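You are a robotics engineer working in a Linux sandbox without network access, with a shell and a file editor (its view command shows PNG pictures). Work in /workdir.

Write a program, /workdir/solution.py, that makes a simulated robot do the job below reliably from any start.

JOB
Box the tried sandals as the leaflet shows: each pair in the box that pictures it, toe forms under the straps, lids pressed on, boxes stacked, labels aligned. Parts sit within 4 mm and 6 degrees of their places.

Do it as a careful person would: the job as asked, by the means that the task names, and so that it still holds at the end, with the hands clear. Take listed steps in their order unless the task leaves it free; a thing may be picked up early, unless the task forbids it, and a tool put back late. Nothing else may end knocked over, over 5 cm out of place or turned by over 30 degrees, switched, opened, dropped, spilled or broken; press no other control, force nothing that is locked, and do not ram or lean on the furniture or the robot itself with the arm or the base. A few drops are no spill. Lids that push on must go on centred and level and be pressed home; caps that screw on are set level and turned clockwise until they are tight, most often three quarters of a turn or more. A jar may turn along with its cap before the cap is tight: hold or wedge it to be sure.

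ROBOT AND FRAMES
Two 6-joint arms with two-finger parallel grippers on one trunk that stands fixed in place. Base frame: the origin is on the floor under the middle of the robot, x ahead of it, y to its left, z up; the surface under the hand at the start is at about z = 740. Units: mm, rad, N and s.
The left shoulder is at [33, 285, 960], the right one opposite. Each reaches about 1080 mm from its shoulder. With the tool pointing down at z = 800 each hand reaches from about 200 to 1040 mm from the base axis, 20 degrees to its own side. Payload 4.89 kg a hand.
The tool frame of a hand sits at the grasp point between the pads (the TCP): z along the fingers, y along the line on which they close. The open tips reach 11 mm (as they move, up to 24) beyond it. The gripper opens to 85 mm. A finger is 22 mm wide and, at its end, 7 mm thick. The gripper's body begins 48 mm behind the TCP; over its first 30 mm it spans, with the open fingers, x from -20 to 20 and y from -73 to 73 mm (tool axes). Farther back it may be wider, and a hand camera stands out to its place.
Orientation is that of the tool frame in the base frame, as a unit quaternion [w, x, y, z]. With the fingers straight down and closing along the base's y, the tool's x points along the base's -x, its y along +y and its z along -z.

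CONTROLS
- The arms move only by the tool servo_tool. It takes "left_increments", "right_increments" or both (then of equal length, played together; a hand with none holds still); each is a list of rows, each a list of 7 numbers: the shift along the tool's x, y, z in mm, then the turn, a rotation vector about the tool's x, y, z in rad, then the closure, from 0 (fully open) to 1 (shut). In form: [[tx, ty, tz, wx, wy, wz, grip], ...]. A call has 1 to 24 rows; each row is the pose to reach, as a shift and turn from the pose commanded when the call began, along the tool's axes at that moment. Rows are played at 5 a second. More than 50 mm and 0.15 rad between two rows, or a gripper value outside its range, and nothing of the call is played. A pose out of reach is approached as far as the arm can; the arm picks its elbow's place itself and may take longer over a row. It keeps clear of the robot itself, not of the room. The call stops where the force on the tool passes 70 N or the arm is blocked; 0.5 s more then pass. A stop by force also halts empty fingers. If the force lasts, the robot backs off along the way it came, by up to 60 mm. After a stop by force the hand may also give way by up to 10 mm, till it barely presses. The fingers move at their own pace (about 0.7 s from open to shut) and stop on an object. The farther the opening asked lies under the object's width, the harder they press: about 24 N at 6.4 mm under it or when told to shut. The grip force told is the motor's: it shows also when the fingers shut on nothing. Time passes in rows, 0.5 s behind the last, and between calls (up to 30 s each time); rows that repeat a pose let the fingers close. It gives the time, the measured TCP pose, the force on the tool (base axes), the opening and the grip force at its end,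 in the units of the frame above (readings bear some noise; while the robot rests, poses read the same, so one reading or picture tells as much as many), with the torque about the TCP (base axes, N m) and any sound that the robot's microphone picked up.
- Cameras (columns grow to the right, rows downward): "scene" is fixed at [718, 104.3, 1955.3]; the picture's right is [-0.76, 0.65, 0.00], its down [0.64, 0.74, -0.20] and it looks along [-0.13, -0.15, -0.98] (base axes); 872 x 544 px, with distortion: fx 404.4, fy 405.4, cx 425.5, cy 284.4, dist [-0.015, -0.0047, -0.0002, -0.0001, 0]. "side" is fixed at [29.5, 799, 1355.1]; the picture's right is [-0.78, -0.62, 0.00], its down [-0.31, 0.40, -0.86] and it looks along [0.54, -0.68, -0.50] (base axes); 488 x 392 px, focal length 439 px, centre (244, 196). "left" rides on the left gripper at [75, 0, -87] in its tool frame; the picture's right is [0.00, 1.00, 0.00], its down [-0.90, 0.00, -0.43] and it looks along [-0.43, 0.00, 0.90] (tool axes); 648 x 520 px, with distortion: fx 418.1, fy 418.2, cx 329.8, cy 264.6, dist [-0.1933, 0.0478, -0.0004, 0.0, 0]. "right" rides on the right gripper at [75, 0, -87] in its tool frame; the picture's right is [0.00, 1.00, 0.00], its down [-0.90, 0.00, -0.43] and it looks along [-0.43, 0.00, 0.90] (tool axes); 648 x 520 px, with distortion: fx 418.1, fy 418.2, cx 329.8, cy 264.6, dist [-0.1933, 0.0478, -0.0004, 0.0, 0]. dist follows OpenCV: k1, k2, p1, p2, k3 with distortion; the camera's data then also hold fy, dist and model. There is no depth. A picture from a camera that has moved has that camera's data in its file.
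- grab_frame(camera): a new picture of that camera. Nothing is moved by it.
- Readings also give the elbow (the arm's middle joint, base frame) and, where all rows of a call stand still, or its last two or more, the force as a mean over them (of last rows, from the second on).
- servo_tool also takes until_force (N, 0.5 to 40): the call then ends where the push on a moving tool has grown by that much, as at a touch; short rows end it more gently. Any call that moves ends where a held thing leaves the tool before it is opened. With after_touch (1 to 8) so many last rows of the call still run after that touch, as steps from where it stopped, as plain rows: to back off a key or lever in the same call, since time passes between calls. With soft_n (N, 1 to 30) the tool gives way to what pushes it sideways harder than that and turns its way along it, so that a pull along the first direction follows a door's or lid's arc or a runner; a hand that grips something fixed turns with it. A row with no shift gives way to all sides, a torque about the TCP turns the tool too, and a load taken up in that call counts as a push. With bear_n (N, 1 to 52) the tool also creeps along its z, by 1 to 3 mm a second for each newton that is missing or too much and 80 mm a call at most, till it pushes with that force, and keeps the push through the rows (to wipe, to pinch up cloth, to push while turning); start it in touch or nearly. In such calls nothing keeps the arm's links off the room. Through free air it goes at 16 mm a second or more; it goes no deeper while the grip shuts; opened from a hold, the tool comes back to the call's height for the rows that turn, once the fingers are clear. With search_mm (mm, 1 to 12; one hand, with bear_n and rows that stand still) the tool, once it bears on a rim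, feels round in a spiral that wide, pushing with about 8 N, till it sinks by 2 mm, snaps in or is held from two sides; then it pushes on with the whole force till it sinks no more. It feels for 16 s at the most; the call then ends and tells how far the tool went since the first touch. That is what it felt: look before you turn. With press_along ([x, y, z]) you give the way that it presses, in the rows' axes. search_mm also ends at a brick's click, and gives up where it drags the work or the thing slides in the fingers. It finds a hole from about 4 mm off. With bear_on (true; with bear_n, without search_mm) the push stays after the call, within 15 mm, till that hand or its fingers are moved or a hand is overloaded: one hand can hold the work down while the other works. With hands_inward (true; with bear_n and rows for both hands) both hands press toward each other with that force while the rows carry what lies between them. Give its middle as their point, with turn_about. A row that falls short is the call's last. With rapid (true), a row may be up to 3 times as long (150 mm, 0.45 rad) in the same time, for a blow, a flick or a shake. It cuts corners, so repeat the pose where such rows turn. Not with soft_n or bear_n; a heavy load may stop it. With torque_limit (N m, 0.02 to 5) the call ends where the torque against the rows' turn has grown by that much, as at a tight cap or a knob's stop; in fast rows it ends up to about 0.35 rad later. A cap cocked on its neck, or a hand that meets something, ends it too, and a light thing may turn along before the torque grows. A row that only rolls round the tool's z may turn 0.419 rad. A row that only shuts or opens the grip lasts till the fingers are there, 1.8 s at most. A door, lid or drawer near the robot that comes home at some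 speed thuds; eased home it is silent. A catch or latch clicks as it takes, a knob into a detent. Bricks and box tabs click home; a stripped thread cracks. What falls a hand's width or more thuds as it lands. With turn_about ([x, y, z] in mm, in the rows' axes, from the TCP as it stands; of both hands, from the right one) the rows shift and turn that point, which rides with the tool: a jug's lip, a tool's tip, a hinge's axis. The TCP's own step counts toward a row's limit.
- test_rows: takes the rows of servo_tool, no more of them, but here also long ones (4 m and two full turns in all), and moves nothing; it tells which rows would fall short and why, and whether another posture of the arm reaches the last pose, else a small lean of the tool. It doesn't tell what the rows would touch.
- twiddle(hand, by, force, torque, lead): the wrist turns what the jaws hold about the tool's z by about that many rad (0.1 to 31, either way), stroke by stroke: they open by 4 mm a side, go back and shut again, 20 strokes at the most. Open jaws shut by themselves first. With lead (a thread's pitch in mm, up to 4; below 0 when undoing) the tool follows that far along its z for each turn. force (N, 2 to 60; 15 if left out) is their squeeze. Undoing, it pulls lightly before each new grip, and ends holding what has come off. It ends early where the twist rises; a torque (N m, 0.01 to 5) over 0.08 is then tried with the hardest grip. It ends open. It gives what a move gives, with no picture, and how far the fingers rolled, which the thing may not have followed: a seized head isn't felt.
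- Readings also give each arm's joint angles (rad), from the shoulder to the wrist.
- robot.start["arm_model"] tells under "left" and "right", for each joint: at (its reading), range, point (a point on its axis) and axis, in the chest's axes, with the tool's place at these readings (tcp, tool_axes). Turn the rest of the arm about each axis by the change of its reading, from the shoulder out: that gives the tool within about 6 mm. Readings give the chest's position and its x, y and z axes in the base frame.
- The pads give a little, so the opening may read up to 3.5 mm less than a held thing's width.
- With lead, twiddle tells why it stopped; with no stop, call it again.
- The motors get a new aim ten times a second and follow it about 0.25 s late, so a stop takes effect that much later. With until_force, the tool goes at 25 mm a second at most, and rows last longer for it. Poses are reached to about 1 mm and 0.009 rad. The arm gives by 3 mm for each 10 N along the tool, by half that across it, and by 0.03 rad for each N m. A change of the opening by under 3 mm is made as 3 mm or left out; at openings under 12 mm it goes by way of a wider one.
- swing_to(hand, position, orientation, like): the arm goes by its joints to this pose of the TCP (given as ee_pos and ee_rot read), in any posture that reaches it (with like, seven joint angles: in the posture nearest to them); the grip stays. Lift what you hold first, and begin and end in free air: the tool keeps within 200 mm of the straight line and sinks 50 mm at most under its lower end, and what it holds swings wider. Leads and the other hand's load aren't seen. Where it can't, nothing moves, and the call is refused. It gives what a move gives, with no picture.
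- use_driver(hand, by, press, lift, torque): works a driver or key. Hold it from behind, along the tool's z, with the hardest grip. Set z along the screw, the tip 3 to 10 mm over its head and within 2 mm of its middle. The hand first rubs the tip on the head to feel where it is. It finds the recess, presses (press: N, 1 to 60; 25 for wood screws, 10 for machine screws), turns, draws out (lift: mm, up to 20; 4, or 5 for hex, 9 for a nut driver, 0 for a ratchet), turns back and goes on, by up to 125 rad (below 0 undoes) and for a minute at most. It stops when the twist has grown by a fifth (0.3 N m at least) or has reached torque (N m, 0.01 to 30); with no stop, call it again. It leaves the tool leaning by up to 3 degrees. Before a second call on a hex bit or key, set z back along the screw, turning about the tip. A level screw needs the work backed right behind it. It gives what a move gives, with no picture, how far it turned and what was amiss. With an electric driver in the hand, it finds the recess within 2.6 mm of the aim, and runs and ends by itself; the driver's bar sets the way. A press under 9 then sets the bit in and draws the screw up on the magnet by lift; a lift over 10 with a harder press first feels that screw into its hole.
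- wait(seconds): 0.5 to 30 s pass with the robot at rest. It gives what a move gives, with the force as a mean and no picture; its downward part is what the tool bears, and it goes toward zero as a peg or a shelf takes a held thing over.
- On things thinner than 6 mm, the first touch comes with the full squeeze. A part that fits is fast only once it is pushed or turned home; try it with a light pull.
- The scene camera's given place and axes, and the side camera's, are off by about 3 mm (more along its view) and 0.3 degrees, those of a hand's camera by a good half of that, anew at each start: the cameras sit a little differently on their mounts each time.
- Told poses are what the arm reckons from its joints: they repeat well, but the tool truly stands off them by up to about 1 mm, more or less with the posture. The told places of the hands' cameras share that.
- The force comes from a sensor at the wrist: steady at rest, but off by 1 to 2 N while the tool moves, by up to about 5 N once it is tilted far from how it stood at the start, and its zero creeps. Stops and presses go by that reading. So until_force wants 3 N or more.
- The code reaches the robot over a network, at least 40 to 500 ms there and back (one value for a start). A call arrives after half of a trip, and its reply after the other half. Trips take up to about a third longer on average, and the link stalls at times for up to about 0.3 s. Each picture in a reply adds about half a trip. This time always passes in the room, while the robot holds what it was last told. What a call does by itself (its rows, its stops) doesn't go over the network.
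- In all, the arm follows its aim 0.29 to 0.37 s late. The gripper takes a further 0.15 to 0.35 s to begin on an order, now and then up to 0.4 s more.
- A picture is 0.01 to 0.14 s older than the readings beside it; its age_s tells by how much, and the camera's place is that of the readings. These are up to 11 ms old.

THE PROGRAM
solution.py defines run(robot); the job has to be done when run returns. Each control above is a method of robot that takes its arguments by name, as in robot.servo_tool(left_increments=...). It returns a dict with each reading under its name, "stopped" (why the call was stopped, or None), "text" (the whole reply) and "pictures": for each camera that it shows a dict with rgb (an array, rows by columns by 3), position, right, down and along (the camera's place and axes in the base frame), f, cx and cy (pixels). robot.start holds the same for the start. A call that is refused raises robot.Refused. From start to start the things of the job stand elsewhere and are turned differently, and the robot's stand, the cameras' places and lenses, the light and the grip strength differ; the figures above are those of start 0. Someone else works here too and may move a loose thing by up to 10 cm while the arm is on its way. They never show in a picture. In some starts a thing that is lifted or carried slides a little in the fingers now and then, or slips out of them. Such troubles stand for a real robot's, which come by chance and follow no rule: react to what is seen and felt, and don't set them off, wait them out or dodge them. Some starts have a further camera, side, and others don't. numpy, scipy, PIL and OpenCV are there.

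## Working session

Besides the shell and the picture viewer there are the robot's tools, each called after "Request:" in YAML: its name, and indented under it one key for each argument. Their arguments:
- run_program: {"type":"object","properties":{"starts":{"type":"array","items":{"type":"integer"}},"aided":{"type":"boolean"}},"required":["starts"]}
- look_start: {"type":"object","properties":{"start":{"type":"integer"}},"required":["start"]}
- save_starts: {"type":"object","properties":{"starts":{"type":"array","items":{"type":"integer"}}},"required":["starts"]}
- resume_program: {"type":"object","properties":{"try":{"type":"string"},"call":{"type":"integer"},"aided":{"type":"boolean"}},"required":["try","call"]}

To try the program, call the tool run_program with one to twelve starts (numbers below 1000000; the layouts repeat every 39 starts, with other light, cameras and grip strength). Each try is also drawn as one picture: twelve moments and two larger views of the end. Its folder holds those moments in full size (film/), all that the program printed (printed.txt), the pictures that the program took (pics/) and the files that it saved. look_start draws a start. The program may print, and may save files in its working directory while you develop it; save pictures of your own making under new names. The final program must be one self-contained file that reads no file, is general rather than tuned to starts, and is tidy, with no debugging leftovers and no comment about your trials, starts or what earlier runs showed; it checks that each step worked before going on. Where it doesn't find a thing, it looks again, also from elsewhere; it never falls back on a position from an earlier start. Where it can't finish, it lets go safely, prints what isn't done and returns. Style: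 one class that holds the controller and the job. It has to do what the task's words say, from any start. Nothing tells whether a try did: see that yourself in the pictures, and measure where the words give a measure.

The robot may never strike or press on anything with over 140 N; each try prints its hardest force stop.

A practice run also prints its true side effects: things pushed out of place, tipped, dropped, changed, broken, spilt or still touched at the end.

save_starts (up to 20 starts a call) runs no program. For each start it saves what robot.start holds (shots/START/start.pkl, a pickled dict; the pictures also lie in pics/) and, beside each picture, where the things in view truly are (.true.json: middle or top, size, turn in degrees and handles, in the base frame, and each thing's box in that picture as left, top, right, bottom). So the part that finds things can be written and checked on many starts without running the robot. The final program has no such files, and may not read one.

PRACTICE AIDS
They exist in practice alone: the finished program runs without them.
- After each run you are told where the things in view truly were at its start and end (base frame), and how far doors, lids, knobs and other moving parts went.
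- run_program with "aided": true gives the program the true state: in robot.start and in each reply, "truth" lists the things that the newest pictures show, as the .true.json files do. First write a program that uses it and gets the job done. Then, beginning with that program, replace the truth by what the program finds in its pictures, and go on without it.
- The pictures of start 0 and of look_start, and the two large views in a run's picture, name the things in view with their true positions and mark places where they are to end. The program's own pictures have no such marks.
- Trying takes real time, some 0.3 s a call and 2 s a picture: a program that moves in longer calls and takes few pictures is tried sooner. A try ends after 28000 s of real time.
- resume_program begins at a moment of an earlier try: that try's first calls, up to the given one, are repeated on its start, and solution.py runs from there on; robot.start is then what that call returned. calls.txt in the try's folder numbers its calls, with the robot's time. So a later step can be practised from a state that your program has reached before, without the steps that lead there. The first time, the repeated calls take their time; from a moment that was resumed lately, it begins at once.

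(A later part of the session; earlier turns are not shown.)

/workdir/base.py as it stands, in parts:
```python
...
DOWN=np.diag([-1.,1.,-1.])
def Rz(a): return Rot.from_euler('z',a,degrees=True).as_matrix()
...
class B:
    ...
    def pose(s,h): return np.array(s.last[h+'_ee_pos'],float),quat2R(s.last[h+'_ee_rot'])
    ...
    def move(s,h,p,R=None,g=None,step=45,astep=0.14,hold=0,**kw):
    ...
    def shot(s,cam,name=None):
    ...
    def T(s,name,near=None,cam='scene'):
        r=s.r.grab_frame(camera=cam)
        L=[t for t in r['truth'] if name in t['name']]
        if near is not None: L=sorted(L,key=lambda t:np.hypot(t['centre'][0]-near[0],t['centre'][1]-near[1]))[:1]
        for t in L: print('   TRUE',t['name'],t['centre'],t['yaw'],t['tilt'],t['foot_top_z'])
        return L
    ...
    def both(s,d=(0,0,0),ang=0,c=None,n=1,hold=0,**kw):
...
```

View /workdir/tmp/m.png

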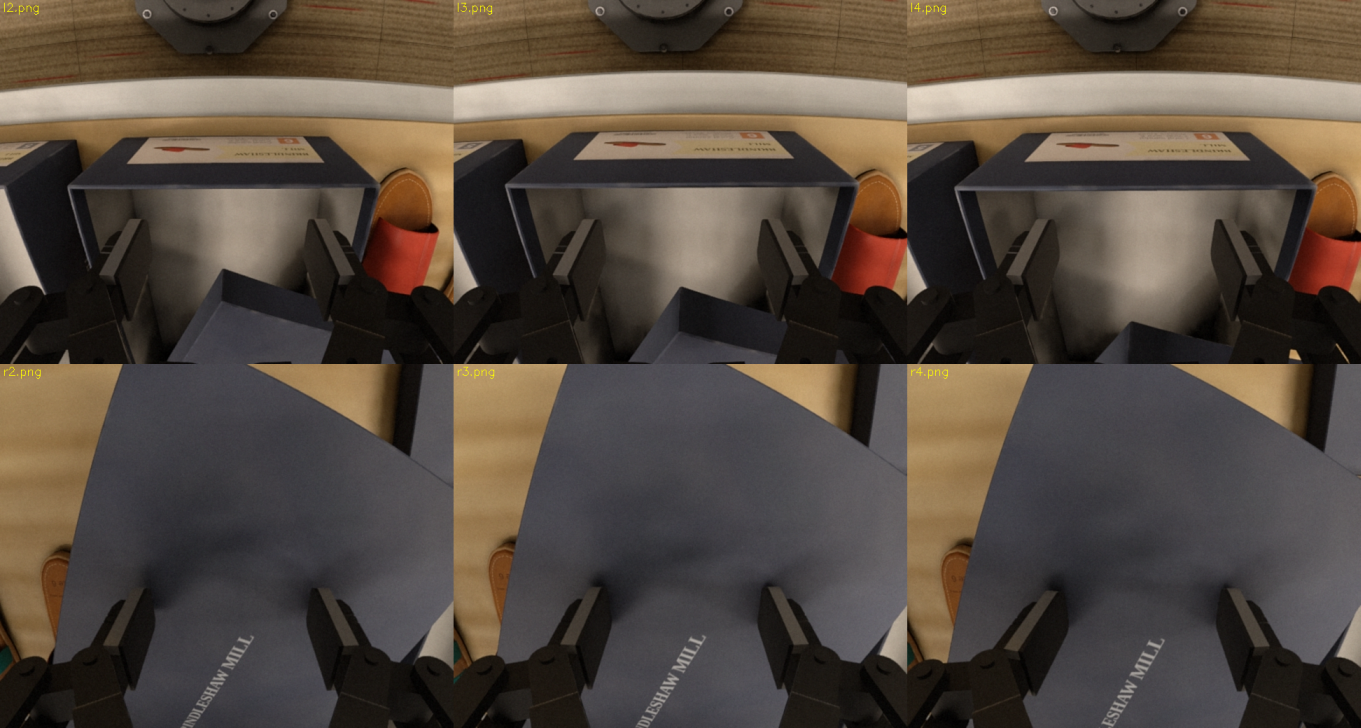

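```bash
cd /workdir; ls; cat base.py; cat solution.py | tail -n 70
```

```text
ba.py
base.py
cam.py
leaf.py
lf.py
lf2.py
lf3.py
m1.py
m2.py
mont.py
pics
runs
shots
solution.py
start0
summ.py
summ2.py
tmp
import numpy as np, cv2, pickle
from scipy.spatial.transform import Rotation as Rot

def quat2R(q): return Rot.from_quat([q[1],q[2],q[3],q[0]]).as_matrix()
def R2quat(R):
    q=Rot.from_matrix(R).as_quat(); return [float(q[3]),float(q[0]),float(q[1]),float(q[2])]
DOWN=np.diag([-1.,1.,-1.])
def Rz(a): return Rot.from_euler('z',a,degrees=True).as_matrix()
def Ry(a): return Rot.from_euler('y',a,degrees=True).as_matrix()
def Rx(a): return Rot.from_euler('x',a,degrees=True).as_matrix()
class B:
    def __init__(s,robot):
        s.r=robot; s.last=robot.start; s.grip={'left':0.,'right':0.}; s.n=0
    def pose(s,h): return np.array(s.last[h+'_ee_pos'],float),quat2R(s.last[h+'_ee_rot'])
    def rows(s,h,p,R,g,step=45,astep=0.14):
        p0,R0=s.pose(h)
        d=R0.T@(np.array(p,float)-p0); w=Rot.from_matrix(R0.T@R).as_rotvec()
        n=int(max(1,np.ceil(np.linalg.norm(d)/step),np.ceil(np.linalg.norm(w)/astep)))
        return [[*map(float,d*k/n),*map(float,w*k/n),g] for k in range(1,n+1)]
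    def move(s,h,p,R=None,g=None,step=45,astep=0.14,hold=0,**kw):
        if R is None: R=s.pose(h)[1]
        if g is None: g=s.grip[h]
        s.grip[h]=g
        while True:
            rows=s.rows(h,p,R,g,step,astep)
            more=len(rows)+hold>24
            rows=rows[:20] if more else rows+[rows[-1]]*hold
            s.last=s.r.servo_tool(**{h+'_increments':rows},**kw)
            if s.last['stopped'] or not more: break
        pp,RR=s.pose(h)
        print(f"move {h} to {np.round(p,1)} got {pp} err {np.degrees(Rot.from_matrix(RR.T@R).magnitude()):.1f}deg F {s.last[h+'_force']} T {s.last[h+'_torque']} w {s.last[h+'_width']} gf {s.last[h+'_gripper_force']} stop {s.last['stopped']} t {s.last['time']}")
        return s.last
    def cam_at(s,h,c,R):
        return s.move(h,np.array(c,float)-R@np.array([75,0,-87.]),R)
    def shot(s,cam,name=None):
        r=s.r.grab_frame(camera=cam)
        pic=r['pictures'][cam]
        if name:
            import json
            cv2.imwrite(f'{name}.png',pic['rgb'][:,:,::-1])
            d={k:np.asarray(v).tolist() for k,v in pic.items() if k!='rgb'}
            d['truth']=r.get('truth'); d['state']={k:v for k,v in s.last.items() if k.endswith(('pos','rot','width'))}
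            json.dump(d,open(f'{name}.json','w'))
        return pic
    def look(s,h,target,dist,az,tilt,name):
        "camera looks at target; az = heading of the view, tilt = angle from straight down"
        R=Rz(az)@Ry(-(tilt-25.5))@DOWN
        al=R@np.array([-0.43,0,0.903])
        s.cam_at(h,np.array(target,float)-dist*al,R); s.r.wait(seconds=0.5)
        return s.shot(h,name)
    def T(s,name,near=None,cam='scene'):
        r=s.r.grab_frame(camera=cam)
        L=[t for t in r['truth'] if name in t['name']]
        if near is not None: L=sorted(L,key=lambda t:np.hypot(t['centre'][0]-near[0],t['centre'][1]-near[1]))[:1]
        for t in L: print('   TRUE',t['name'],t['centre'],t['yaw'],t['tilt'],t['foot_top_z'])
        return L
    def rel(s,h,d,g=None,n=1,hold=0,**kw):
        p,R=s.pose(h); d=R.T@np.array(d,float)
        if g is None: g=s.grip[h]
        s.grip[h]=g
        rows=[[*map(float,d*k/n),0,0,0,g] for k in range(1,n+1)]
        s.last=s.r.servo_tool(**{h+'_increments':rows+rows[-1:]*hold},**kw); s.say(h,'rel'); return s.last
    def say(s,h,t=''):
        l=s.last; extra={k:v for k,v in l.items() if not k.startswith(('left','right','chest')) and k not in('stopped','text','time','truth','pictures')}
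        print(f"{t} {h} {l[h+'_ee_pos']} {l[h+'_ee_rot']} F {l[h+'_force']} T {l[h+'_torque']} w {l[h+'_width']} gf {l[h+'_gripper_force']} stop {l['stopped']} t {l['time']} {extra}")
    def both(s,d=(0,0,0),ang=0,c=None,n=1,hold=0,**kw):
        P={h:s.pose(h) for h in('left','right')}
        if c is None: c=(P['left'][0]+P['right'][0])/2
        a={}
        for h,(p,R) in P.items():
            rows=[]
            for k in range(1,n+1):
                Q=Rz(ang*k/n); q=c+Q@(p-c)+np.array(d,float)*k/n
                rows.append([*map(float,R.T@(q-p)),*map(float,Rot.from_matrix(R.T@Q@R).as_rotvec()),s.grip[h]])
            a[h+'_increments']=rows+rows[-1:]*hold
        s.last=s.r.servo_tool(**a,**kw); s.say('left','both'); s.say('right','    ')
        print('     mid',(s.pose('left')[0]+s.pose('right')[0])/2,'gap',np.linalg.norm(s.pose('left')[0]-s.pose('right')[0]),s.last['left_joint angles'],s.last['right_joint angles'])
        return s.last
    def carry(s,d=(0,0,0),ang=0,n=1,hold=0,**kw):
        P={h:s.pose(h) for h in('left','right')}
        c=(P['left'][0]+P['right'][0])/2
        a={}
        for h,(p,R) in P.items():
            rows=[[*map(float,R.T@np.array(d,float)*k/n),*map(float,R.T@np.array([0,0,np.radians(ang)*k/n])),s.grip[h]] for k in range(1,n+1)]
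            a[h+'_increments']=rows+rows[-1:]*hold
        p,R=P['right']
        s.last=s.r.servo_tool(**a,turn_about=[float(v) for v in R.T@(c-p)],**kw); s.say('left','carry'); s.say('right','     ')
        print('     mid',(s.pose('left')[0]+s.pose('right')[0])/2,'gap',np.linalg.norm(s.pose('left')[0]-s.pose('right')[0]))
        return s.last
    def mid(s): return (s.pose('left')[0]+s.pose('right')[0])/2
        if name:
            import json
            cv2.imwrite(f'{name}.png',pic['rgb'][:,:,::-1])
            d={k:np.asarray(v).tolist() for k,v in pic.items() if k!='rgb'}
            d['truth']=r.get('truth'); d['state']={k:v for k,v in s.last.items() if k.endswith(('pos','rot','width'))}
            json.dump(d,open(f'{name}.json','w'))
        return pic
    def look(s,h,target,dist,az,tilt,name):
        "camera looks at target; az = heading of the view, tilt = angle from straight down"
        R=Rz(az)@Ry(-(tilt-25.5))@DOWN
        al=R@np.array([-0.43,0,0.903])
        s.cam_at(h,np.array(target,float)-dist*al,R); s.r.wait(seconds=0.5)
        return s.shot(h,name)
    def T(s,name,near=None,cam='scene'):
        r=s.r.grab_frame(camera=cam)
        L=[t for t in r['truth'] if name in t['name']]
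        if near is not None: L=sorted(L,key=lambda t:np.hypot(t['centre'][0]-near[0],t['centre'][1]-near[1]))[:1]
        for t in L: print('   TRUE',t['name'],t['centre'],t['yaw'],t['tilt'],t['foot_top_z'])
        return L
    def rel(s,h,d,g=None,n=1,hold=0,**kw):
        p,R=s.pose(h); d=R.T@np.array(d,float)
        if g is None: g=s.grip[h]
        s.grip[h]=g
        rows=[[*map(float,d*k/n),0,0,0,g] for k in range(1,n+1)]
        s.last=s.r.servo_tool(**{h+'_increments':rows+rows[-1:]*hold},**kw); s.say(h,'rel'); return s.last
    def say(s,h,t=''):
        l=s.last; extra={k:v for k,v in l.items() if not k.startswith(('left','right','chest')) and k not in('stopped','text','time','truth','pictures')}
        print(f"{t} {h} {l[h+'_ee_pos']} {l[h+'_ee_rot']} F {l[h+'_force']} T {l[h+'_torque']} w {l[h+'_width']} gf {l[h+'_gripper_force']} stop {l['stopped']} t {l['time']} {extra}")
    def both(s,d=(0,0,0),ang=0,c=None,n=1,hold=0,**kw):
        P={h:s.pose(h) for h in('left','right')}
        if c is None: c=(P['left'][0]+P['right'][0])/2
        a={}
        for h,(p,R) in P.items():
            rows=[]
            for k in range(1,n+1):
                Q=Rz(ang*k/n); q=c+Q@(p-c)+np.array(d,float)*k/n
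                rows.append([*map(float,R.T@(q-p)),*map(float,Rot.from_matrix(R.T@Q@R).as_rotvec()),s.grip[h]])
            a[h+'_increments']=rows+rows[-1:]*hold
        s.last=s.r.servo_tool(**a,**kw); s.say('left','both'); s.say('right','    ')
        print('     mid',(s.pose('left')[0]+s.pose('right')[0])/2,'gap',np.linalg.norm(s.pose('left')[0]-s.pose('right')[0]),s.last['left_joint angles'],s.last['right_joint angles'])
        return s.last
    def carry(s,d=(0,0,0),ang=0,n=1,hold=0,**kw):
        P={h:s.pose(h) for h in('left','right')}
        c=(P['left'][0]+P['right'][0])/2
        a={}
        for h,(p,R) in P.items():
            rows=[[*map(float,R.T@np.array(d,float)*k/n),*map(float,R.T@np.array([0,0,np.radians(ang)*k/n])),s.grip[h]] for k in range(1,n+1)]
            a[h+'_increments']=rows+rows[-1:]*hold
        p,R=P['right']
        s.last=s.r.servo_tool(**a,turn_about=[float(v) for v in R.T@(c-p)],**kw); s.say('left','carry'); s.say('right','     ')
        print('     mid',(s.pose('left')[0]+s.pose('right')[0])/2,'gap',np.linalg.norm(s.pose('left')[0]-s.pose('right')[0]))
        return s.last
    def mid(s): return (s.pose('left')[0]+s.pose('right')[0])/2
def run(robot):
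    b=B(robot)
    x,y=712,117
    b.move('left',[x,y+172,900],Rz(-90)@DOWN,0.2)
    b.move('right',[x,y-172,900],Rz(90)@DOWN,0.2)
    b.both((0,0,-126),n=6,until_force=5)
    H=dict(hands_inward=True,bear_n=12)
    b.carry(hold=10,**H)
    b.carry((0,0,120),n=8,**H); b.T('lid',(x,y))
    b.carry((-272,-64,0),ang=90,n=22,hold=2,**H); b.T('lid',(440,53))
    b.shot('left','l2'); b.shot('right','r2')
    m=b.mid()
    b.carry((440-m[0],53-m[1],-18),n=3,hold=2,**H); b.T('lid',(440,53));b.shot('left','l3'); b.shot('right','r3')
    for i in range(8):
        r=b.carry((0,0,-4),n=2); b.T('lid',(440,53))
        if r['left_force'][2]+r['right_force'][2]>25: break
    b.shot('left','l4'); b.shot('right','r4'); b.T('box',(440,53))
```

```bash
cd /workdir; cat cam.py; cat mont.py; cat summ2.py; ls runs; ls runs/009*; cat shots/2/pics/000_scene.true.json | head -c 4000
```

```text
import numpy as np, cv2, json
class Cam:
    def __init__(s,d,rgb=None):
        s.p=np.array(d['position'],float)
        A=np.array([d['right'],d['down'],d['along']],float)
        U,_,V=np.linalg.svd(A); s.A=U@V
        s.fx=d['f']; s.fy=d.get('fy',d['f']); s.cx=d['cx']; s.cy=d['cy']
        s.k=np.array(d.get('dist',[0]*5),float); s.rgb=d.get('rgb',rgb)
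    def project(s,P):
        q=(np.asarray(P,float)-s.p)@s.A.T
        z=np.maximum(q[...,2],1e-3)
        x=q[...,0]/z; y=q[...,1]/z; r2=np.minimum(x*x+y*y,2.5)
        k1,k2,p1,p2,k3=s.k
        g=1+r2*(k1+r2*(k2+r2*k3))
        xd=x*g+2*p1*x*y+p2*(r2+2*x*x); yd=y*g+p1*(r2+2*y*y)+2*p2*x*y
        return np.stack([s.fx*xd+s.cx,s.fy*yd+s.cy],-1)
    def ray(s,uv):
        uv=np.asarray(uv,float)
        xd=(uv[...,0]-s.cx)/s.fx; yd=(uv[...,1]-s.cy)/s.fy
        x,y=xd.copy(),yd.copy(); k1,k2,p1,p2,k3=s.k
        for _ in range(25):
            r2=x*x+y*y; g=1+r2*(k1+r2*(k2+r2*k3))
            x,y=(xd-2*p1*x*y-p2*(r2+2*x*x))/g,(yd-p1*(r2+2*y*y)-2*p2*x*y)/g
        return np.stack([x,y,np.ones_like(x)],-1)@s.A
    def onz(s,uv,z):
        d=s.ray(uv); t=(z-s.p[2])/d[...,2]
        return s.p+d*t[...,None]
    def sample(s,P,img=None,interp=cv2.INTER_CUBIC):
        uv=s.project(P).astype(np.float32)
        return cv2.remap(s.rgb if img is None else img,uv[...,0],uv[...,1],interp)
def load(js,png=None):
    return Cam(json.load(open(js)),cv2.imread(png or js.replace('.json','.png')))
def plane(o,u,v,w,h,res):
    a,b=np.meshgrid((np.arange(int(w*res))+.5)/res,(np.arange(int(h*res))+.5)/res)
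    return np.array(o,float)+a[...,None]*np.array(u,float)+b[...,None]*np.array(v,float)
import cv2,numpy as np,sys
def mont(files,out,cols=3,scale=1.0,rot=False):
    ims=[cv2.imread(f) if isinstance(f,str) else f for f in files]
    h=max(i.shape[0] for i in ims); w=max(i.shape[1] for i in ims)
    o=[]
    for f,i in zip(files,ims):
        c=np.zeros((h,w,3),np.uint8); c[:i.shape[0],:i.shape[1]]=i[::-1,::-1] if rot else i
        if isinstance(f,str): cv2.putText(c,f.split('/')[-1],(4,16),0,0.55,(0,255,255),1)
        o.append(c)
    while len(o)%cols: o.append(np.zeros_like(o[0]))
    m=np.vstack([np.hstack(o[i:i+cols]) for i in range(0,len(o),cols)])
    if scale!=1: m=cv2.resize(m,None,fx=scale,fy=scale,interpolation=cv2.INTER_AREA if scale<1 else cv2.INTER_CUBIC)
    cv2.imwrite(out,m)
if __name__=='__main__':
    mont(sys.argv[4:],sys.argv[1],int(sys.argv[2]),float(sys.argv[3]))
import json,glob,pickle,sys
for s in range(39):
    T={}
    for f in glob.glob(f'shots/{s}/pics/*.true.json'):
        for t in json.load(open(f))['things']:
            T[(t['name'],tuple(t['centre']))]=t
    b=[t for t in T.values() if t['name']=='coral sandal box'][0]
    bx,by=b['centre'][:2]
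    out=f"{s:2d} box({bx:.0f},{by:.0f},{b['yaw']:.0f}) "
    for k in sorted(T):
        t=T[k]
        if 'cube' in k[0] or 'board' in k[0] or 'leaflet' in k[0] or t is b: continue
        x,y=t['centre'][0]-bx,t['centre'][1]-by
        n=t['name'][:2]
        if n in('la','na'):
            if (round(x),round(y)) in [(0,-216),(272,-280),(272,64)]: continue
        if n=='co' and abs(x+3)<1.5 and abs(y-167.5)<1.5: continue
        if n=='te' and abs(x+3)<1.5 and abs(y+383)<1.5: continue
        out+=f" {n}({x:.0f},{y:.0f},{t['yaw']:.0f}"+(f",t{t['tilt']}" if t['tilt'] else '')+")"
    print(out)
003_start6
004_start6
005_start6
006_start2
007_start2
008_start2
009_start2
calls.txt
film
film.png
l2.json
l2.png
l3.json
l3.png
l4.json
l4.png
pics
printed.txt
r2.json
r2.png
r3.json
r3.png
r4.json
r4.png
solution.py
{"time_s": 0.0, "things": [{"name": "coral slide sandal", "centre": [413.0, -439.0, 775.0], "size": [239.0, 80.0, 52.0], "yaw": -3.0, "tilt": 0, "foot_top_z": [749.0, 801.0], "box": [581, 349, 626, 464]}, {"name": "toe form", "centre": [635.0, 385.0, 758.0], "size": [70.0, 40.0, 18.0], "yaw": 125.0, "tilt": 0, "foot_top_z": [749.0, 768.0], "box": [219, 231, 234, 251]}, {"name": "coral slide sandal", "centre": [437.0, 221.0, 775.0], "size": [239.0, 80.0, 52.0], "yaw": 177.0, "tilt": 0, "foot_top_z": [749.0, 801.0], "box": [259, 284, 312, 394]}, {"name": "toe form", "centre": [624.0, -484.0, 758.0], "size": [70.0, 40.0, 18.0], "yaw": -71.0, "tilt": 0, "foot_top_z": [749.0, 768.0], "box": [615, 300, 649, 321]}, {"name": "lagoon sandal box", "centre": [440.0, -163.0, 797.0], "size": [174.0, 300.0, 96.0], "yaw": -90.0, "tilt": 0, "foot_top_z": [749.0, 845.0], "box": [414, 279, 526, 449]}, {"name": "teal cross-strap sandal", "centre": [437.0, 357.0, 774.0], "size": [230.0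, 78.0, 49.0], "yaw": 172.0, "tilt": 0, "foot_top_z": [749.0, 798.0], "box": [190, 276, 252, 377]}, {"name": "toe form", "centre": [796.0, 353.0, 758.0], "size": [70.0, 40.0, 18.0], "yaw": -87.0, "tilt": 0, "foot_top_z": [749.0, 768.0], "box": [252, 166, 281, 185]}, {"name": "teal cross-strap sandal", "centre": [437.0, -330.0, 774.0], "size": [230.0, 78.0, 49.0], "yaw": 3.0, "tilt": 0, "foot_top_z": [749.0, 798.0], "box": [532, 329, 570, 441]}, {"name": "toe form", "centre": [774.0, -455.0, 758.0], "size": [70.0, 40.0, 18.0], "yaw": 153.0, "tilt": 0, "foot_top_z": [749.0, 768.0]}, {"name": "navy box lid", "centre": [712.0, 117.0, 763.0], "size": [181.0, 307.0, 28.0], "yaw": -180.0, "tilt": 0, "foot_top_z": [749.0, 777.0], "box": [291, 181, 438, 277]}, {"name": "navy box lid", "centre": [712.0, -227.0, 763.0], "size": [181.0, 307.0, 28.0], "yaw": -180.0, "tilt": 0, "foot_top_z": [749.0, 777.0], "box": [441, 200, 578, 303]}, {"name": "coral sandal box", "centre": [440.0, 53.0, 797.0], "size": [174.0, 300.0, 96.0], "yaw": -90.0, "tilt": 0, "foot_top_z": [749.0, 845.0], "box": [302, 262, 420, 430]}, {"name": "returns board", "centre": [540.0, -55.0, 744.0], "size": [880.0, 530.0, 9.0], "yaw": -90.0, "tilt": 0, "foot_top_z": [740.0, 749.0], "box": [191, 181, 643, 479]}, {"name": "number one cube", "centre": [580.0, -584.0, 754.0], "size": [26.0, 26.0, 28.0], "yaw": -88.0, "tilt": 0, "foot_top_z": [740.0, 768.0]}, {"name": "number nine cube", "centre": [642.0, -584.0, 754.0], "size": [26.0, 26.0, 28.0], "yaw": -89.0, "tilt": 0, "foot_top_z": [740.0, 768.0]}, {"name": "number three cube", "centre": [704.0, -584.0, 754.0], "size": [26.0, 26.0, 28.0], "yaw": -92.0, "tilt": 0, "foot_top_z": [740.0, 768.0]}]}
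```

View /workdir/start0/pics/000_scene.png

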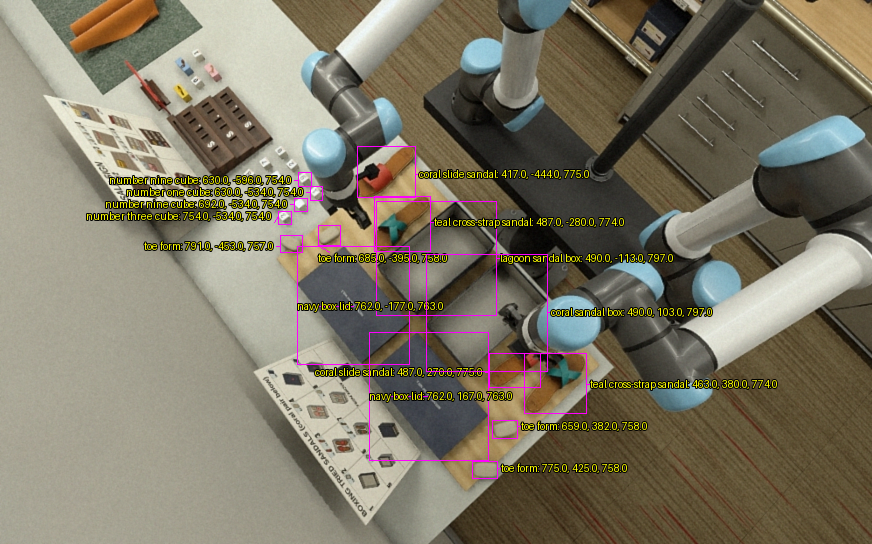

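```bash
cd /workdir; cat runs/009_start2/printed.txt | cut -c1-260; cat runs/009_start2/calls.txt | cut -c1-150; python summ2.py
```

```text
move left to [712 289 900] got [712.4 288.8 899.8] err 0.3deg F [-0.1, -0.1, 0.0] T [0.01, -0.02, 0.0] w 68.5 gf 0.0 stop None t 3.3
move right to [712 -55 900] got [711.9 -55.6 899.5] err 0.2deg F [0.1, 0.0, 0.1] T [0.01, -0.01, 0.01] w 68.5 gf 0.1 stop None t 6.4
both left [713.1, 288.9, 774.1] [0.001, 0.708, 0.707, -0.002] F [-0.2, -0.2, 0.2] T [0.02, -0.03, 0.0] w 68.5 gf 0.1 stop None t 12.1 {}
     right [712.2, -55.4, 773.7] [0.0, -0.706, 0.708, 0.0] F [0.4, 0.1, 1.2] T [-0.03, 0.05, 0.01] w 68.5 gf 0.0 stop None t 12.1 {}
     mid [712.65 116.75 773.9 ] gap 344.30140865236086 [-0.005, 0.689, 0.0, 1.648, 2.335, 1.567, -1.578] [0.33, 0.84, 0.0, 1.353, 2.19, 1.571, -1.239]
carry left [713.4, 281.6, 773.3] [-0.001, 0.708, 0.706, 0.0] F [0.0, 12.0, 0.0] T [0.03, -0.08, -0.08] w 68.5 gf 0.7 stop None t 15.1 {}
      right [712.2, -47.7, 773.7] [-0.002, -0.707, 0.707, -0.001] F [-0.3, -11.9, 1.5] T [-0.04, 0.06, 0.14] w 68.5 gf 0.9 stop None t 15.1 {}
     mid [712.8  116.95 773.5 ] gap 329.30242938672654
carry left [712.7, 281.1, 893.1] [-0.001, 0.707, 0.707, 0.001] F [0.4, 12.2, -0.8] T [0.05, -0.02, -0.03] w 68.5 gf 0.6 stop None t 17.3 {}
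      right [712.3, -47.9, 893.3] [0.002, 0.708, -0.707, 0.001] F [-1.2, -11.9, 0.2] T [-0.07, -0.11, 0.18] w 68.5 gf 0.9 stop None t 17.3 {}
     mid [712.5 116.6 893.2] gap 329.00030395122735
   TRUE navy box lid [712.0, 116.0, 883.0] 180.0 0 [869.0, 897.0]
carry left [300.2, 55.9, 894.4] [-0.002, 0.001, 1.0, 0.001] F [-0.5, 0.0, -0.5] T [-0.01, -0.07, -0.01] w 68.5 gf 0.0 stop None t 22.9 {}
      right [588.6, 57.3, 894.7] [-0.002, 1.0, -0.002, 0.004] F [-0.3, 0.1, 0.6] T [0.0, -0.04, 0.0] w 68.5 gf 0.0 stop None t 22.9 {}
     mid [444.4   56.6  894.55] gap 288.40355406964045
   TRUE navy box lid [522.0, 70.0, 859.0] -115.0 0 [845.0, 873.0]
carry left [305.7, 52.3, 876.4] [-0.001, 0.001, 1.0, 0.0] F [-0.5, -0.2, 0.3] T [0.03, -0.06, 0.01] w 68.5 gf 0.1 stop None t 26.0 {}
      right [577.5, 54.4, 889.1] [-0.007, 1.0, -0.003, 0.006] F [5.0, 0.9, 26.6] T [0.06, -0.03, 0.01] w 66.0 gf 9.8 stop None t 26.0 {}
     mid [441.6   53.35 882.75] gap 272.10464898637804
   TRUE navy box lid [516.0, 69.0, 860.0] -115.0 3 [839.0, 882.0]
carry left [305.4, 52.3, 872.5] [-0.001, 0.001, 1.0, 0.0] F [0.1, 0.1, 0.5] T [-0.01, 0.01, 0.0] w 68.5 gf 0.1 stop None t 28.3 {}
      right [578.2, 54.4, 885.9] [-0.009, 1.0, -0.004, 0.006] F [6.6, 2.4, 27.4] T [0.16, 0.11, -0.07] w 71.6 gf 14.0 stop None t 28.3 {}
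     mid [441.8   53.35 879.2 ] gap 273.13698028644905
   TRUE navy box lid [515.0, 67.0, 864.0] -115.0 8 [828.0, 901.0]
   TRUE coral sandal box [436.0, 53.0, 797.0] -90.0 0 [749.0, 845.0]
1 3.3 s servo_tool
2 6.4 s servo_tool
3 12.1 s servo_tool
4 15.1 s servo_tool
5 17.3 s servo_tool
6 17.4 s grab_frame
7 22.9 s servo_tool
8 23.0 s grab_frame
9 23.1 s grab_frame
10 23.2 s grab_frame
11 26.0 s servo_tool
12 26.1 s grab_frame
13 26.1 s grab_frame
14 26.2 s grab_frame
15 28.3 s servo_tool
16 28.4 s grab_frame
17 28.4 s grab_frame
18 28.6 s grab_frame
19 28.6 s grab_frame
 0 box(490,103,-90)  co(-73,-547,2) te(-27,277,-177) to(169,279,-27) to(195,-498,174) to(285,322,138) to(301,-556,-70,t13)
 1 box(390,3,-90)  co(-73,-566,88,t4) te(-27,300,162) to(44,-479,165) to(202,318,-54) to(297,-537,165) to(337,292,28)
 2 box(440,53,-90)  co(-27,-492,-3) te(-3,304,172) to(184,-537,-71) to(195,332,125) to(334,-508,153) to(356,300,-87)
 3 box(440,153,-90)  co(-17,-548,2) te(-27,277,-177) to(164,-506,170) to(167,300,18) to(289,341,153,t15) to(304,-539,-174)
 4 box(540,203,-90)  co(-11,-508,176) te(-57,299,-5) to(170,298,-49) to(180,-543,-121) to(280,-555,155,t17) to(351,278,-93)
 5 box(490,3,-90)  co(-27,-492,-3) te(-27,277,-177) to(140,-521,-71) to(160,313,100) to(332,347,180,t17) to(375,-514,144,t13)
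 6 box(390,103,-90)  co(-51,-521,-3) te(-63,320,1) to(149,-536,52) to(177,317,140) to(255,-495,104) to(289,342,-159,t16)
 7 box(540,103,-90)  co(-47,-564,-10,t8) te(14,324,-4) to(192,-561,-56,t12) to(195,282,-174) to(290,-555,6,t22) to(302,313,-89)
 8 box(440,153,-90)  co(-27,-493,-3) te(-27,277,-177) to(142,-531,-75) to(142,323,92) to(309,339,9,t20) to(328,-561,59,t11)
 9 box(540,53,-90)  co(-27,-493,-3) te(-27,277,-177) to(161,321,-4) to(164,-516,102) to(301,325,-5) to(351,-540,113)
10 box(540,3,-90)  co(-22,-557,42,t5) te(-45,294,2) to(150,340,2,t22) to(155,-492,-116) to(299,323,13) to(319,-560,-164,t16)
11 box(390,53,-90)  co(-27,-493,-3) te(-65,304,13) to(160,287,-29) to(172,-544,-98) to(272,-541,78) to(295,336,141,t17)
12 box(390,103,-90)  co(-27,-492,-3) te(-27,277,-177) to(140,-497,99) to(186,301,50) to(332,-523,136) to(375,282,-87,t20)
13 box(440,153,-90)  co(-27,-492,-3) te(-27,277,-177) to(158,-546,22) to(170,282,-47) to(314,294,-176) to(342,-533,-5)
14 box(490,53,-90)  co(-36,-524,0) te(-50,301,-176) to(143,-480,-27) to(147,271,-79) to(231,290,-138) to(312,-545,-11)
15 box(490,3,-90)  co(-27,-492,-3) co(-7,211,0) te(-22,316,6) to(140,-563,90,t11) to(203,300,44) to(335,-546,73) to(362,325,-36)
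16 box(490,53,-90)  co(-27,-493,-3) te(-27,277,-177) to(156,290,166) to(163,-541,-167) to(277,312,123) to(372,-514,126,t15)
17 box(540,203,-90)  co(-63,-553,-37,t6) te(-27,277,-177) to(151,309,90) to(171,-502,-173) to(280,277,-1) to(355,-538,167)
18 box(440,103,-90)  co(-27,-493,-3) te(-27,277,-177) to(146,308,80) to(195,-498,174) to(336,301,149) to(368,-533,46,t16)
19 box(390,53,-90)  co(-8,-565,129,t5) te(-50,309,-180) to(152,-551,-132,t16) to(156,292,-104) to(300,-498,-174) to(300,341,20,t17)
20 box(440,103,-90)  co(-27,-493,-3) te(-27,277,-177) to(195,331,161) to(198,-470,-3) to(317,296,-153) to(364,-486,-4)
21 box(540,103,-90)  co(-27,-492,-3) te(-27,277,-177) to(168,-534,96) to(201,317,58) to(258,-538,22) to(330,270,6)
22 box(390,203,-90)  co(-27,-493,-3) te(-27,277,-177) to(180,-548,64) to(188,313,95) to(347,315,126) to(362,-507,-67)
23 box(490,153,-90)  co(-24,150,-180) co(12,-565,56,t4) te(-61,-372,-174) te(-12,311,-20) to(166,-560,-65,t11) to(176,266,0) to(322,304,154) to(380,-512,172,t11)
24 box(440,103,-90)  co(-50,-556,-44,t5) te(-27,277,-177) te(18,-373,174) to(147,340,164,t19) to(165,-557,69,t12) to(261,281,-42) to(380,-492,-176,t11)
25 box(390,3,-90)  co(-27,-492,-3) te(-40,308,166) to(162,-532,113) to(197,323,170) to(348,-529,21) to(375,305,68,t15)
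26 box(490,203,-90)  co(-27,-493,-3) te(-27,277,-177) to(131,309,79) to(171,-541,50) to(250,281,100) to(334,-506,79)
27 box(540,153,-90)  co(-27,-493,-3) te(-27,277,-177) to(145,-535,-13) to(178,304,65) to(304,-554,78,t13) to(328,300,143)
28 box(540,53,-90)  co(-27,-493,-3) te(-54,319,-172) to(176,298,-69) to(195,-498,174) to(302,322,-115) to(367,-557,37,t21)
29 box(490,103,-90)  co(-94,-545,-35) te(-27,277,-177) to(141,-504,85) to(186,302,-144) to(284,341,162,t17) to(345,-525,-126)
30 box(490,53,-90)  co(-27,-492,-3) te(-28,320,-9) to(156,295,86) to(199,-539,42) to(304,328,141) to(322,-491,-159)
31 box(490,53,-90)  co(-66,-532,-168) te(-39,305,9) to(199,-540,-97) to(205,309,-98) to(326,305,82) to(355,-518,4)
32 box(390,203,-90)  co(-27,-493,-3) te(-7,292,-178) to(179,-562,-155,t14) to(191,321,-122) to(328,272,46) to(365,-556,-72,t13)
33 box(440,103,-90)  co(-80,-560,-151,t7) te(-27,277,-177) to(109,-553,-48,t15) to(141,314,-69) to(345,-558,82,t12) to(357,299,178)
34 box(540,153,-90)  co(-74,150,-1) co(-27,-493,-3) te(-27,277,-177) to(195,-498,174) to(195,302,15) to(335,313,136) to(373,-500,76,t19)
35 box(490,203,-90)  co(-14,-529,15) te(-27,277,-177) to(181,298,-141) to(189,-529,-128) to(337,-513,-138) to(357,307,0)
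36 box(440,103,-90)  co(-27,-492,-3) te(-27,277,-177) to(177,-557,145,t14) to(187,305,-165) to(275,-545,87) to(375,294,114,t15)
37 box(490,53,-90)  co(-27,-493,-3) te(-35,323,-2) to(137,270,-108) to(182,-485,-98) to(321,323,162) to(361,-561,-180,t18)
38 box(590,153,-90)  co(-89,-558,-143,t6) te(-27,277,-177) to(169,-506,56) to(175,305,-47) to(315,305,-70) to(337,-522,-10)
```

```bash
cd /workdir; cat >> base.py <<'EOF'
    def brief(s,t=''):
        l=s.last; pl,Rl=s.pose('left'); pr,Rr=s.pose('right'); u=(pl-pr); g=np.linalg.norm(u); u/=g
        print(f"{t} mid {np.round((pl+pr)/2,1)} gap {g:.1f} dir {np.degrees(np.arctan2(u[1],u[0])):.1f} dz {pl[2]-pr[2]:.1f} FL {l['left_force']} FR {l['right_force']} {l['stopped']} t {l['time']}")
    def carry2(s,d=(0,0,0),ang=0,n=1,hold=0,t='',**kw):
        P={h:s.pose(h) for h in('left','right')}
        c=(P['left'][0]+P['right'][0])/2
        a={}
        for h,(p,R) in P.items():
            rows=[[*map(float,R.T@np.array(d,float)*k/n),*map(float,R.T@np.array([0,0,np.radians(ang)*k/n])),s.grip[h]] for k in range(1,n+1)]
            a[h+'_increments']=rows+rows[-1:]*hold
        p,R=P['right']
        s.last=s.r.servo_tool(**a,turn_about=[float(v) for v in R.T@(c-p)],**kw); s.brief(t)
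        return s.last
EOF
cat base.py > solution.py; cat >> solution.py <<'EOF'
def run(robot):
    b=B(robot)
    x,y=712,117
    b.move('left',[x,y+172,900],Rz(-90)@DOWN,0.2)
    b.move('right',[x,y-172,900],Rz(90)@DOWN,0.2)
    b.both((0,0,-126),n=6,until_force=5)
    H=dict(hands_inward=True,bear_n=12)
    b.carry2(hold=10,**H)
    b.carry2((0,0,120),n=8,**H); b.T('lid',(x,y))
    b.carry2((-136,-32,0),n=12,**H)
    b.carry2((-136,-32,0),n=12,**H); b.T('lid',(440,53))
    for i in range(6):
        b.carry2(ang=15,n=10,**H); b.T('lid',(440,53))
    print(b.last['text'])
    b.shot('left','l2'); b.shot('right','r2')
EOF
```

```text
(no output)
```

Request:
run_program:
  starts: [2]
  aided: true

```text
start 2: the program ran to its end; ended at 41 s after 23 calls; force stops 0; side effects: box coral/cap is still touched; picture: runs/010_start2/film.png
truly, at the start (base frame, mm): coral slide sandal middle [413.0, -439.0, 775.0], turned -3.0 degrees; toe form middle [635.0, 385.0, 758.0], turned 125.0 degrees; coral slide sandal middle [437.0, 221.0, 775.0], turned 177.0 degrees; toe form middle [624.0, -484.0, 758.0], turned -71.0 degrees; lagoon sandal box middle [440.0, -163.0, 797.0], turned -90.0 degrees; teal cross-strap sandal middle [437.0, 357.0, 774.0], turned 172.0 degrees; toe form middle [796.0, 353.0, 758.0], turned -87.0 degrees; teal cross-strap sandal middle [437.0, -330.0, 774.0], turned 3.0 degrees; toe form middle [774.0, -455.0, 758.0], turned 153.0 degrees; navy box lid middle [712.0, 117.0, 763.0], turned -180.0 degrees; navy box lid middle [712.0, -227.0, 763.0], turned -180.0 degrees; coral sandal box middle [440.0, 53.0, 797.0], turned -90.0 degrees; returns board middle [540.0, -55.0, 744.0], turned -90.0 degrees; number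 one cube middle [580.0, -584.0, 754.0], turned -88.0 degrees; number nine cube middle [642.0, -584.0, 754.0], turned -89.0 degrees; number three cube middle [704.0, -584.0, 754.0], turned -92.0 degrees
truly, at the end (base frame, mm): coral slide sandal middle [413.0, -439.0, 775.0], turned -3.0 degrees; toe form middle [635.0, 385.0, 758.0], turned 125.0 degrees; coral slide sandal middle [437.0, 221.0, 775.0], turned 177.0 degrees; toe form middle [624.0, -484.0, 758.0], turned -71.0 degrees; lagoon sandal box middle [440.0, -163.0, 797.0], turned -90.0 degrees; teal cross-strap sandal middle [437.0, 357.0, 774.0], turned 172.0 degrees; toe form middle [796.0, 353.0, 758.0], turned -87.0 degrees; teal cross-strap sandal middle [437.0, -330.0, 774.0], turned 3.0 degrees; toe form middle [774.0, -455.0, 758.0], turned 153.0 degrees; navy box lid middle [444.0, 57.0, 884.0], turned -90.0 degrees; navy box lid middle [712.0, -227.0, 763.0], turned -180.0 degrees; coral sandal box middle [440.0, 53.0, 797.0], turned -90.0 degrees; returns board middle [540.0, -55.0, 744.0], turned -90.0 degrees; boxing leaflet middle [925.0, -101.0, 873.0], turned -90.0 degrees; display board middle [665.0, -60.0, 487.0], turned -90.0 degrees; shoe rest middle [624.0, 265.0, 511.0], turned -180.0 degrees
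.689, 0.0, 1.648, 2.335, 1.567, -1.578] [0.33, 0.84, 0.0, 1.353, 2.19, 1.571, -1.239]
 mid [712.8 117.  773.5] gap 329.3 dir 89.8 dz -0.4 FL [0.0, 12.0, 0.0] FR [-0.3, -11.9, 1.5] None t 15.1
 mid [712.5 116.6 893.2] gap 329.0 dir 89.9 dz -0.2 FL [0.4, 12.2, -0.8] FR [-1.2, -11.9, 0.2] None t 17.3
   TRUE navy box lid [712.0, 116.0, 883.0] 180.0 0 [869.0, 897.0]
 mid [576.3  84.7 893. ] gap 329.2 dir 89.9 dz 0.1 FL [0.6, 13.2, 0.2] FR [-0.2, -12.4, -0.4] None t 20.5
 mid [440.2  53.  893. ] gap 328.9 dir 89.8 dz 1.0 FL [-0.1, 13.3, -0.5] FR [0.0, -12.8, 0.3] None t 23.6
   TRUE navy box lid [440.0, 53.0, 883.0] 180.0 0 [868.0, 897.0]
 mid [441.2  53.4 893.6] gap 328.7 dir 105.1 dz 0.1 FL [-2.3, 12.3, -0.3] FR [1.4, -12.0, 0.4] None t 26.4
   TRUE navy box lid [441.0, 53.0, 883.0] -165.0 0 [869.0, 897.0]
 mid [442.   53.4 892.6] gap 328.5 dir 119.9 dz -0.7 FL [-4.9, 10.2, -0.4] FR [4.7, -8.9, 0.4] None t 29.1
   TRUE navy box lid [441.0, 53.0, 882.0] -150.0 0 [868.0, 897.0]
 mid [443.2  53.7 893.8] gap 328.2 dir 134.8 dz -0.9 FL [-8.9, 10.0, 0.2] FR [8.9, -9.5, 0.5] None t 31.9
   TRUE navy box lid [443.0, 54.0, 884.0] -135.0 0 [869.0, 898.0]
 mid [443.8  53.8 893.4] gap 327.8 dir 149.9 dz -0.9 FL [-10.3, 6.1, 0.2] FR [9.6, -5.4, -0.1] None t 34.7
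   TRUE navy box lid [443.0, 54.0, 883.0] -120.0 1 [868.0, 898.0]
 mid [444.   55.2 893.8] gap 328.1 dir 165.0 dz -2.0 FL [-13.3, 4.7, 0.3] FR [12.8, -4.0, -0.1] None t 37.6
   TRUE navy box lid [444.0, 55.0, 884.0] -105.0 1 [868.0, 899.0]
 mid [444.   56.9 893.9] gap 327.7 dir 179.9 dz -2.0 FL [-12.8, 0.5, 0.1] FR [13.0, -0.4, -0.1] None t 40.4
   TRUE navy box lid [444.0, 57.0, 884.0] -90.0 1 [868.0, 899.0]
time: 40.4
left_ee_pos: [280.2, 57.2, 892.9]
left_ee_rot: [-0.001, 0.001, 1.0, -0.003]
left_force: [-12.8, 0.5, 0.1]
left_torque: [-0.09, 0.03, 0.03]
left_width: 68.5
left_gripper_force: 0.4
left_joint angles: [0.702, 0.0, 0.0, 2.262, 2.264, 1.566, 0.7]
left_elbow: [55.9, 413.9, 1385.0]
right_ee_pos: [607.9, 56.6, 894.9]
right_ee_rot: [-0.004, 1.0, 0.0, 0.004]
right_force: [13.0, -0.4, -0.1]
right_torque: [0.07, -0.09, 0.11]
right_width: 68.5
right_gripper_force: 0.3
right_joint angles: [0.529, 0.642, 0.0, 1.361, 2.016, 1.569, -2.611]
right_elbow: [275.9, -285.0, 1300.0]
left joints allow a turn about the tool's z of: [3.665, -2.269]
right joints allow a turn about the tool's z of: [5.585, -0.349]
chest position: [-0.1, 0.1, 959.9]
chest axes: [[1.0, 0.0, -0.0001], [0.0, 1.0, -0.0001], [0.0001, 0.0001, 1.0]]
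```

```bash
cd /workdir; cat base.py > solution.py; cat >> solution.py <<'EOF'
def run(robot):
    b=B(robot); b.grip={'left':.2,'right':.2}
    H=dict(hands_inward=True,bear_n=12)
    b.carry2((-4,-4,-18),n=4,hold=2,**H); b.T('lid',(440,53))
    b.shot('left','l2'); b.shot('right','r2')
    for i in range(12):
        r=b.carry2((0,0,-3),n=2,hold=2,**H); b.T('lid',(440,53))
        if r['left_force'][2]+r['right_force'][2]>25: break
    print([l for l in r['text'].split('\n') if not l.startswith(('left','right','chest'))])
    b.shot('left','l4'); b.shot('right','r4'); b.T('box',(440,53))
EOF
```

```text
(no output)
```

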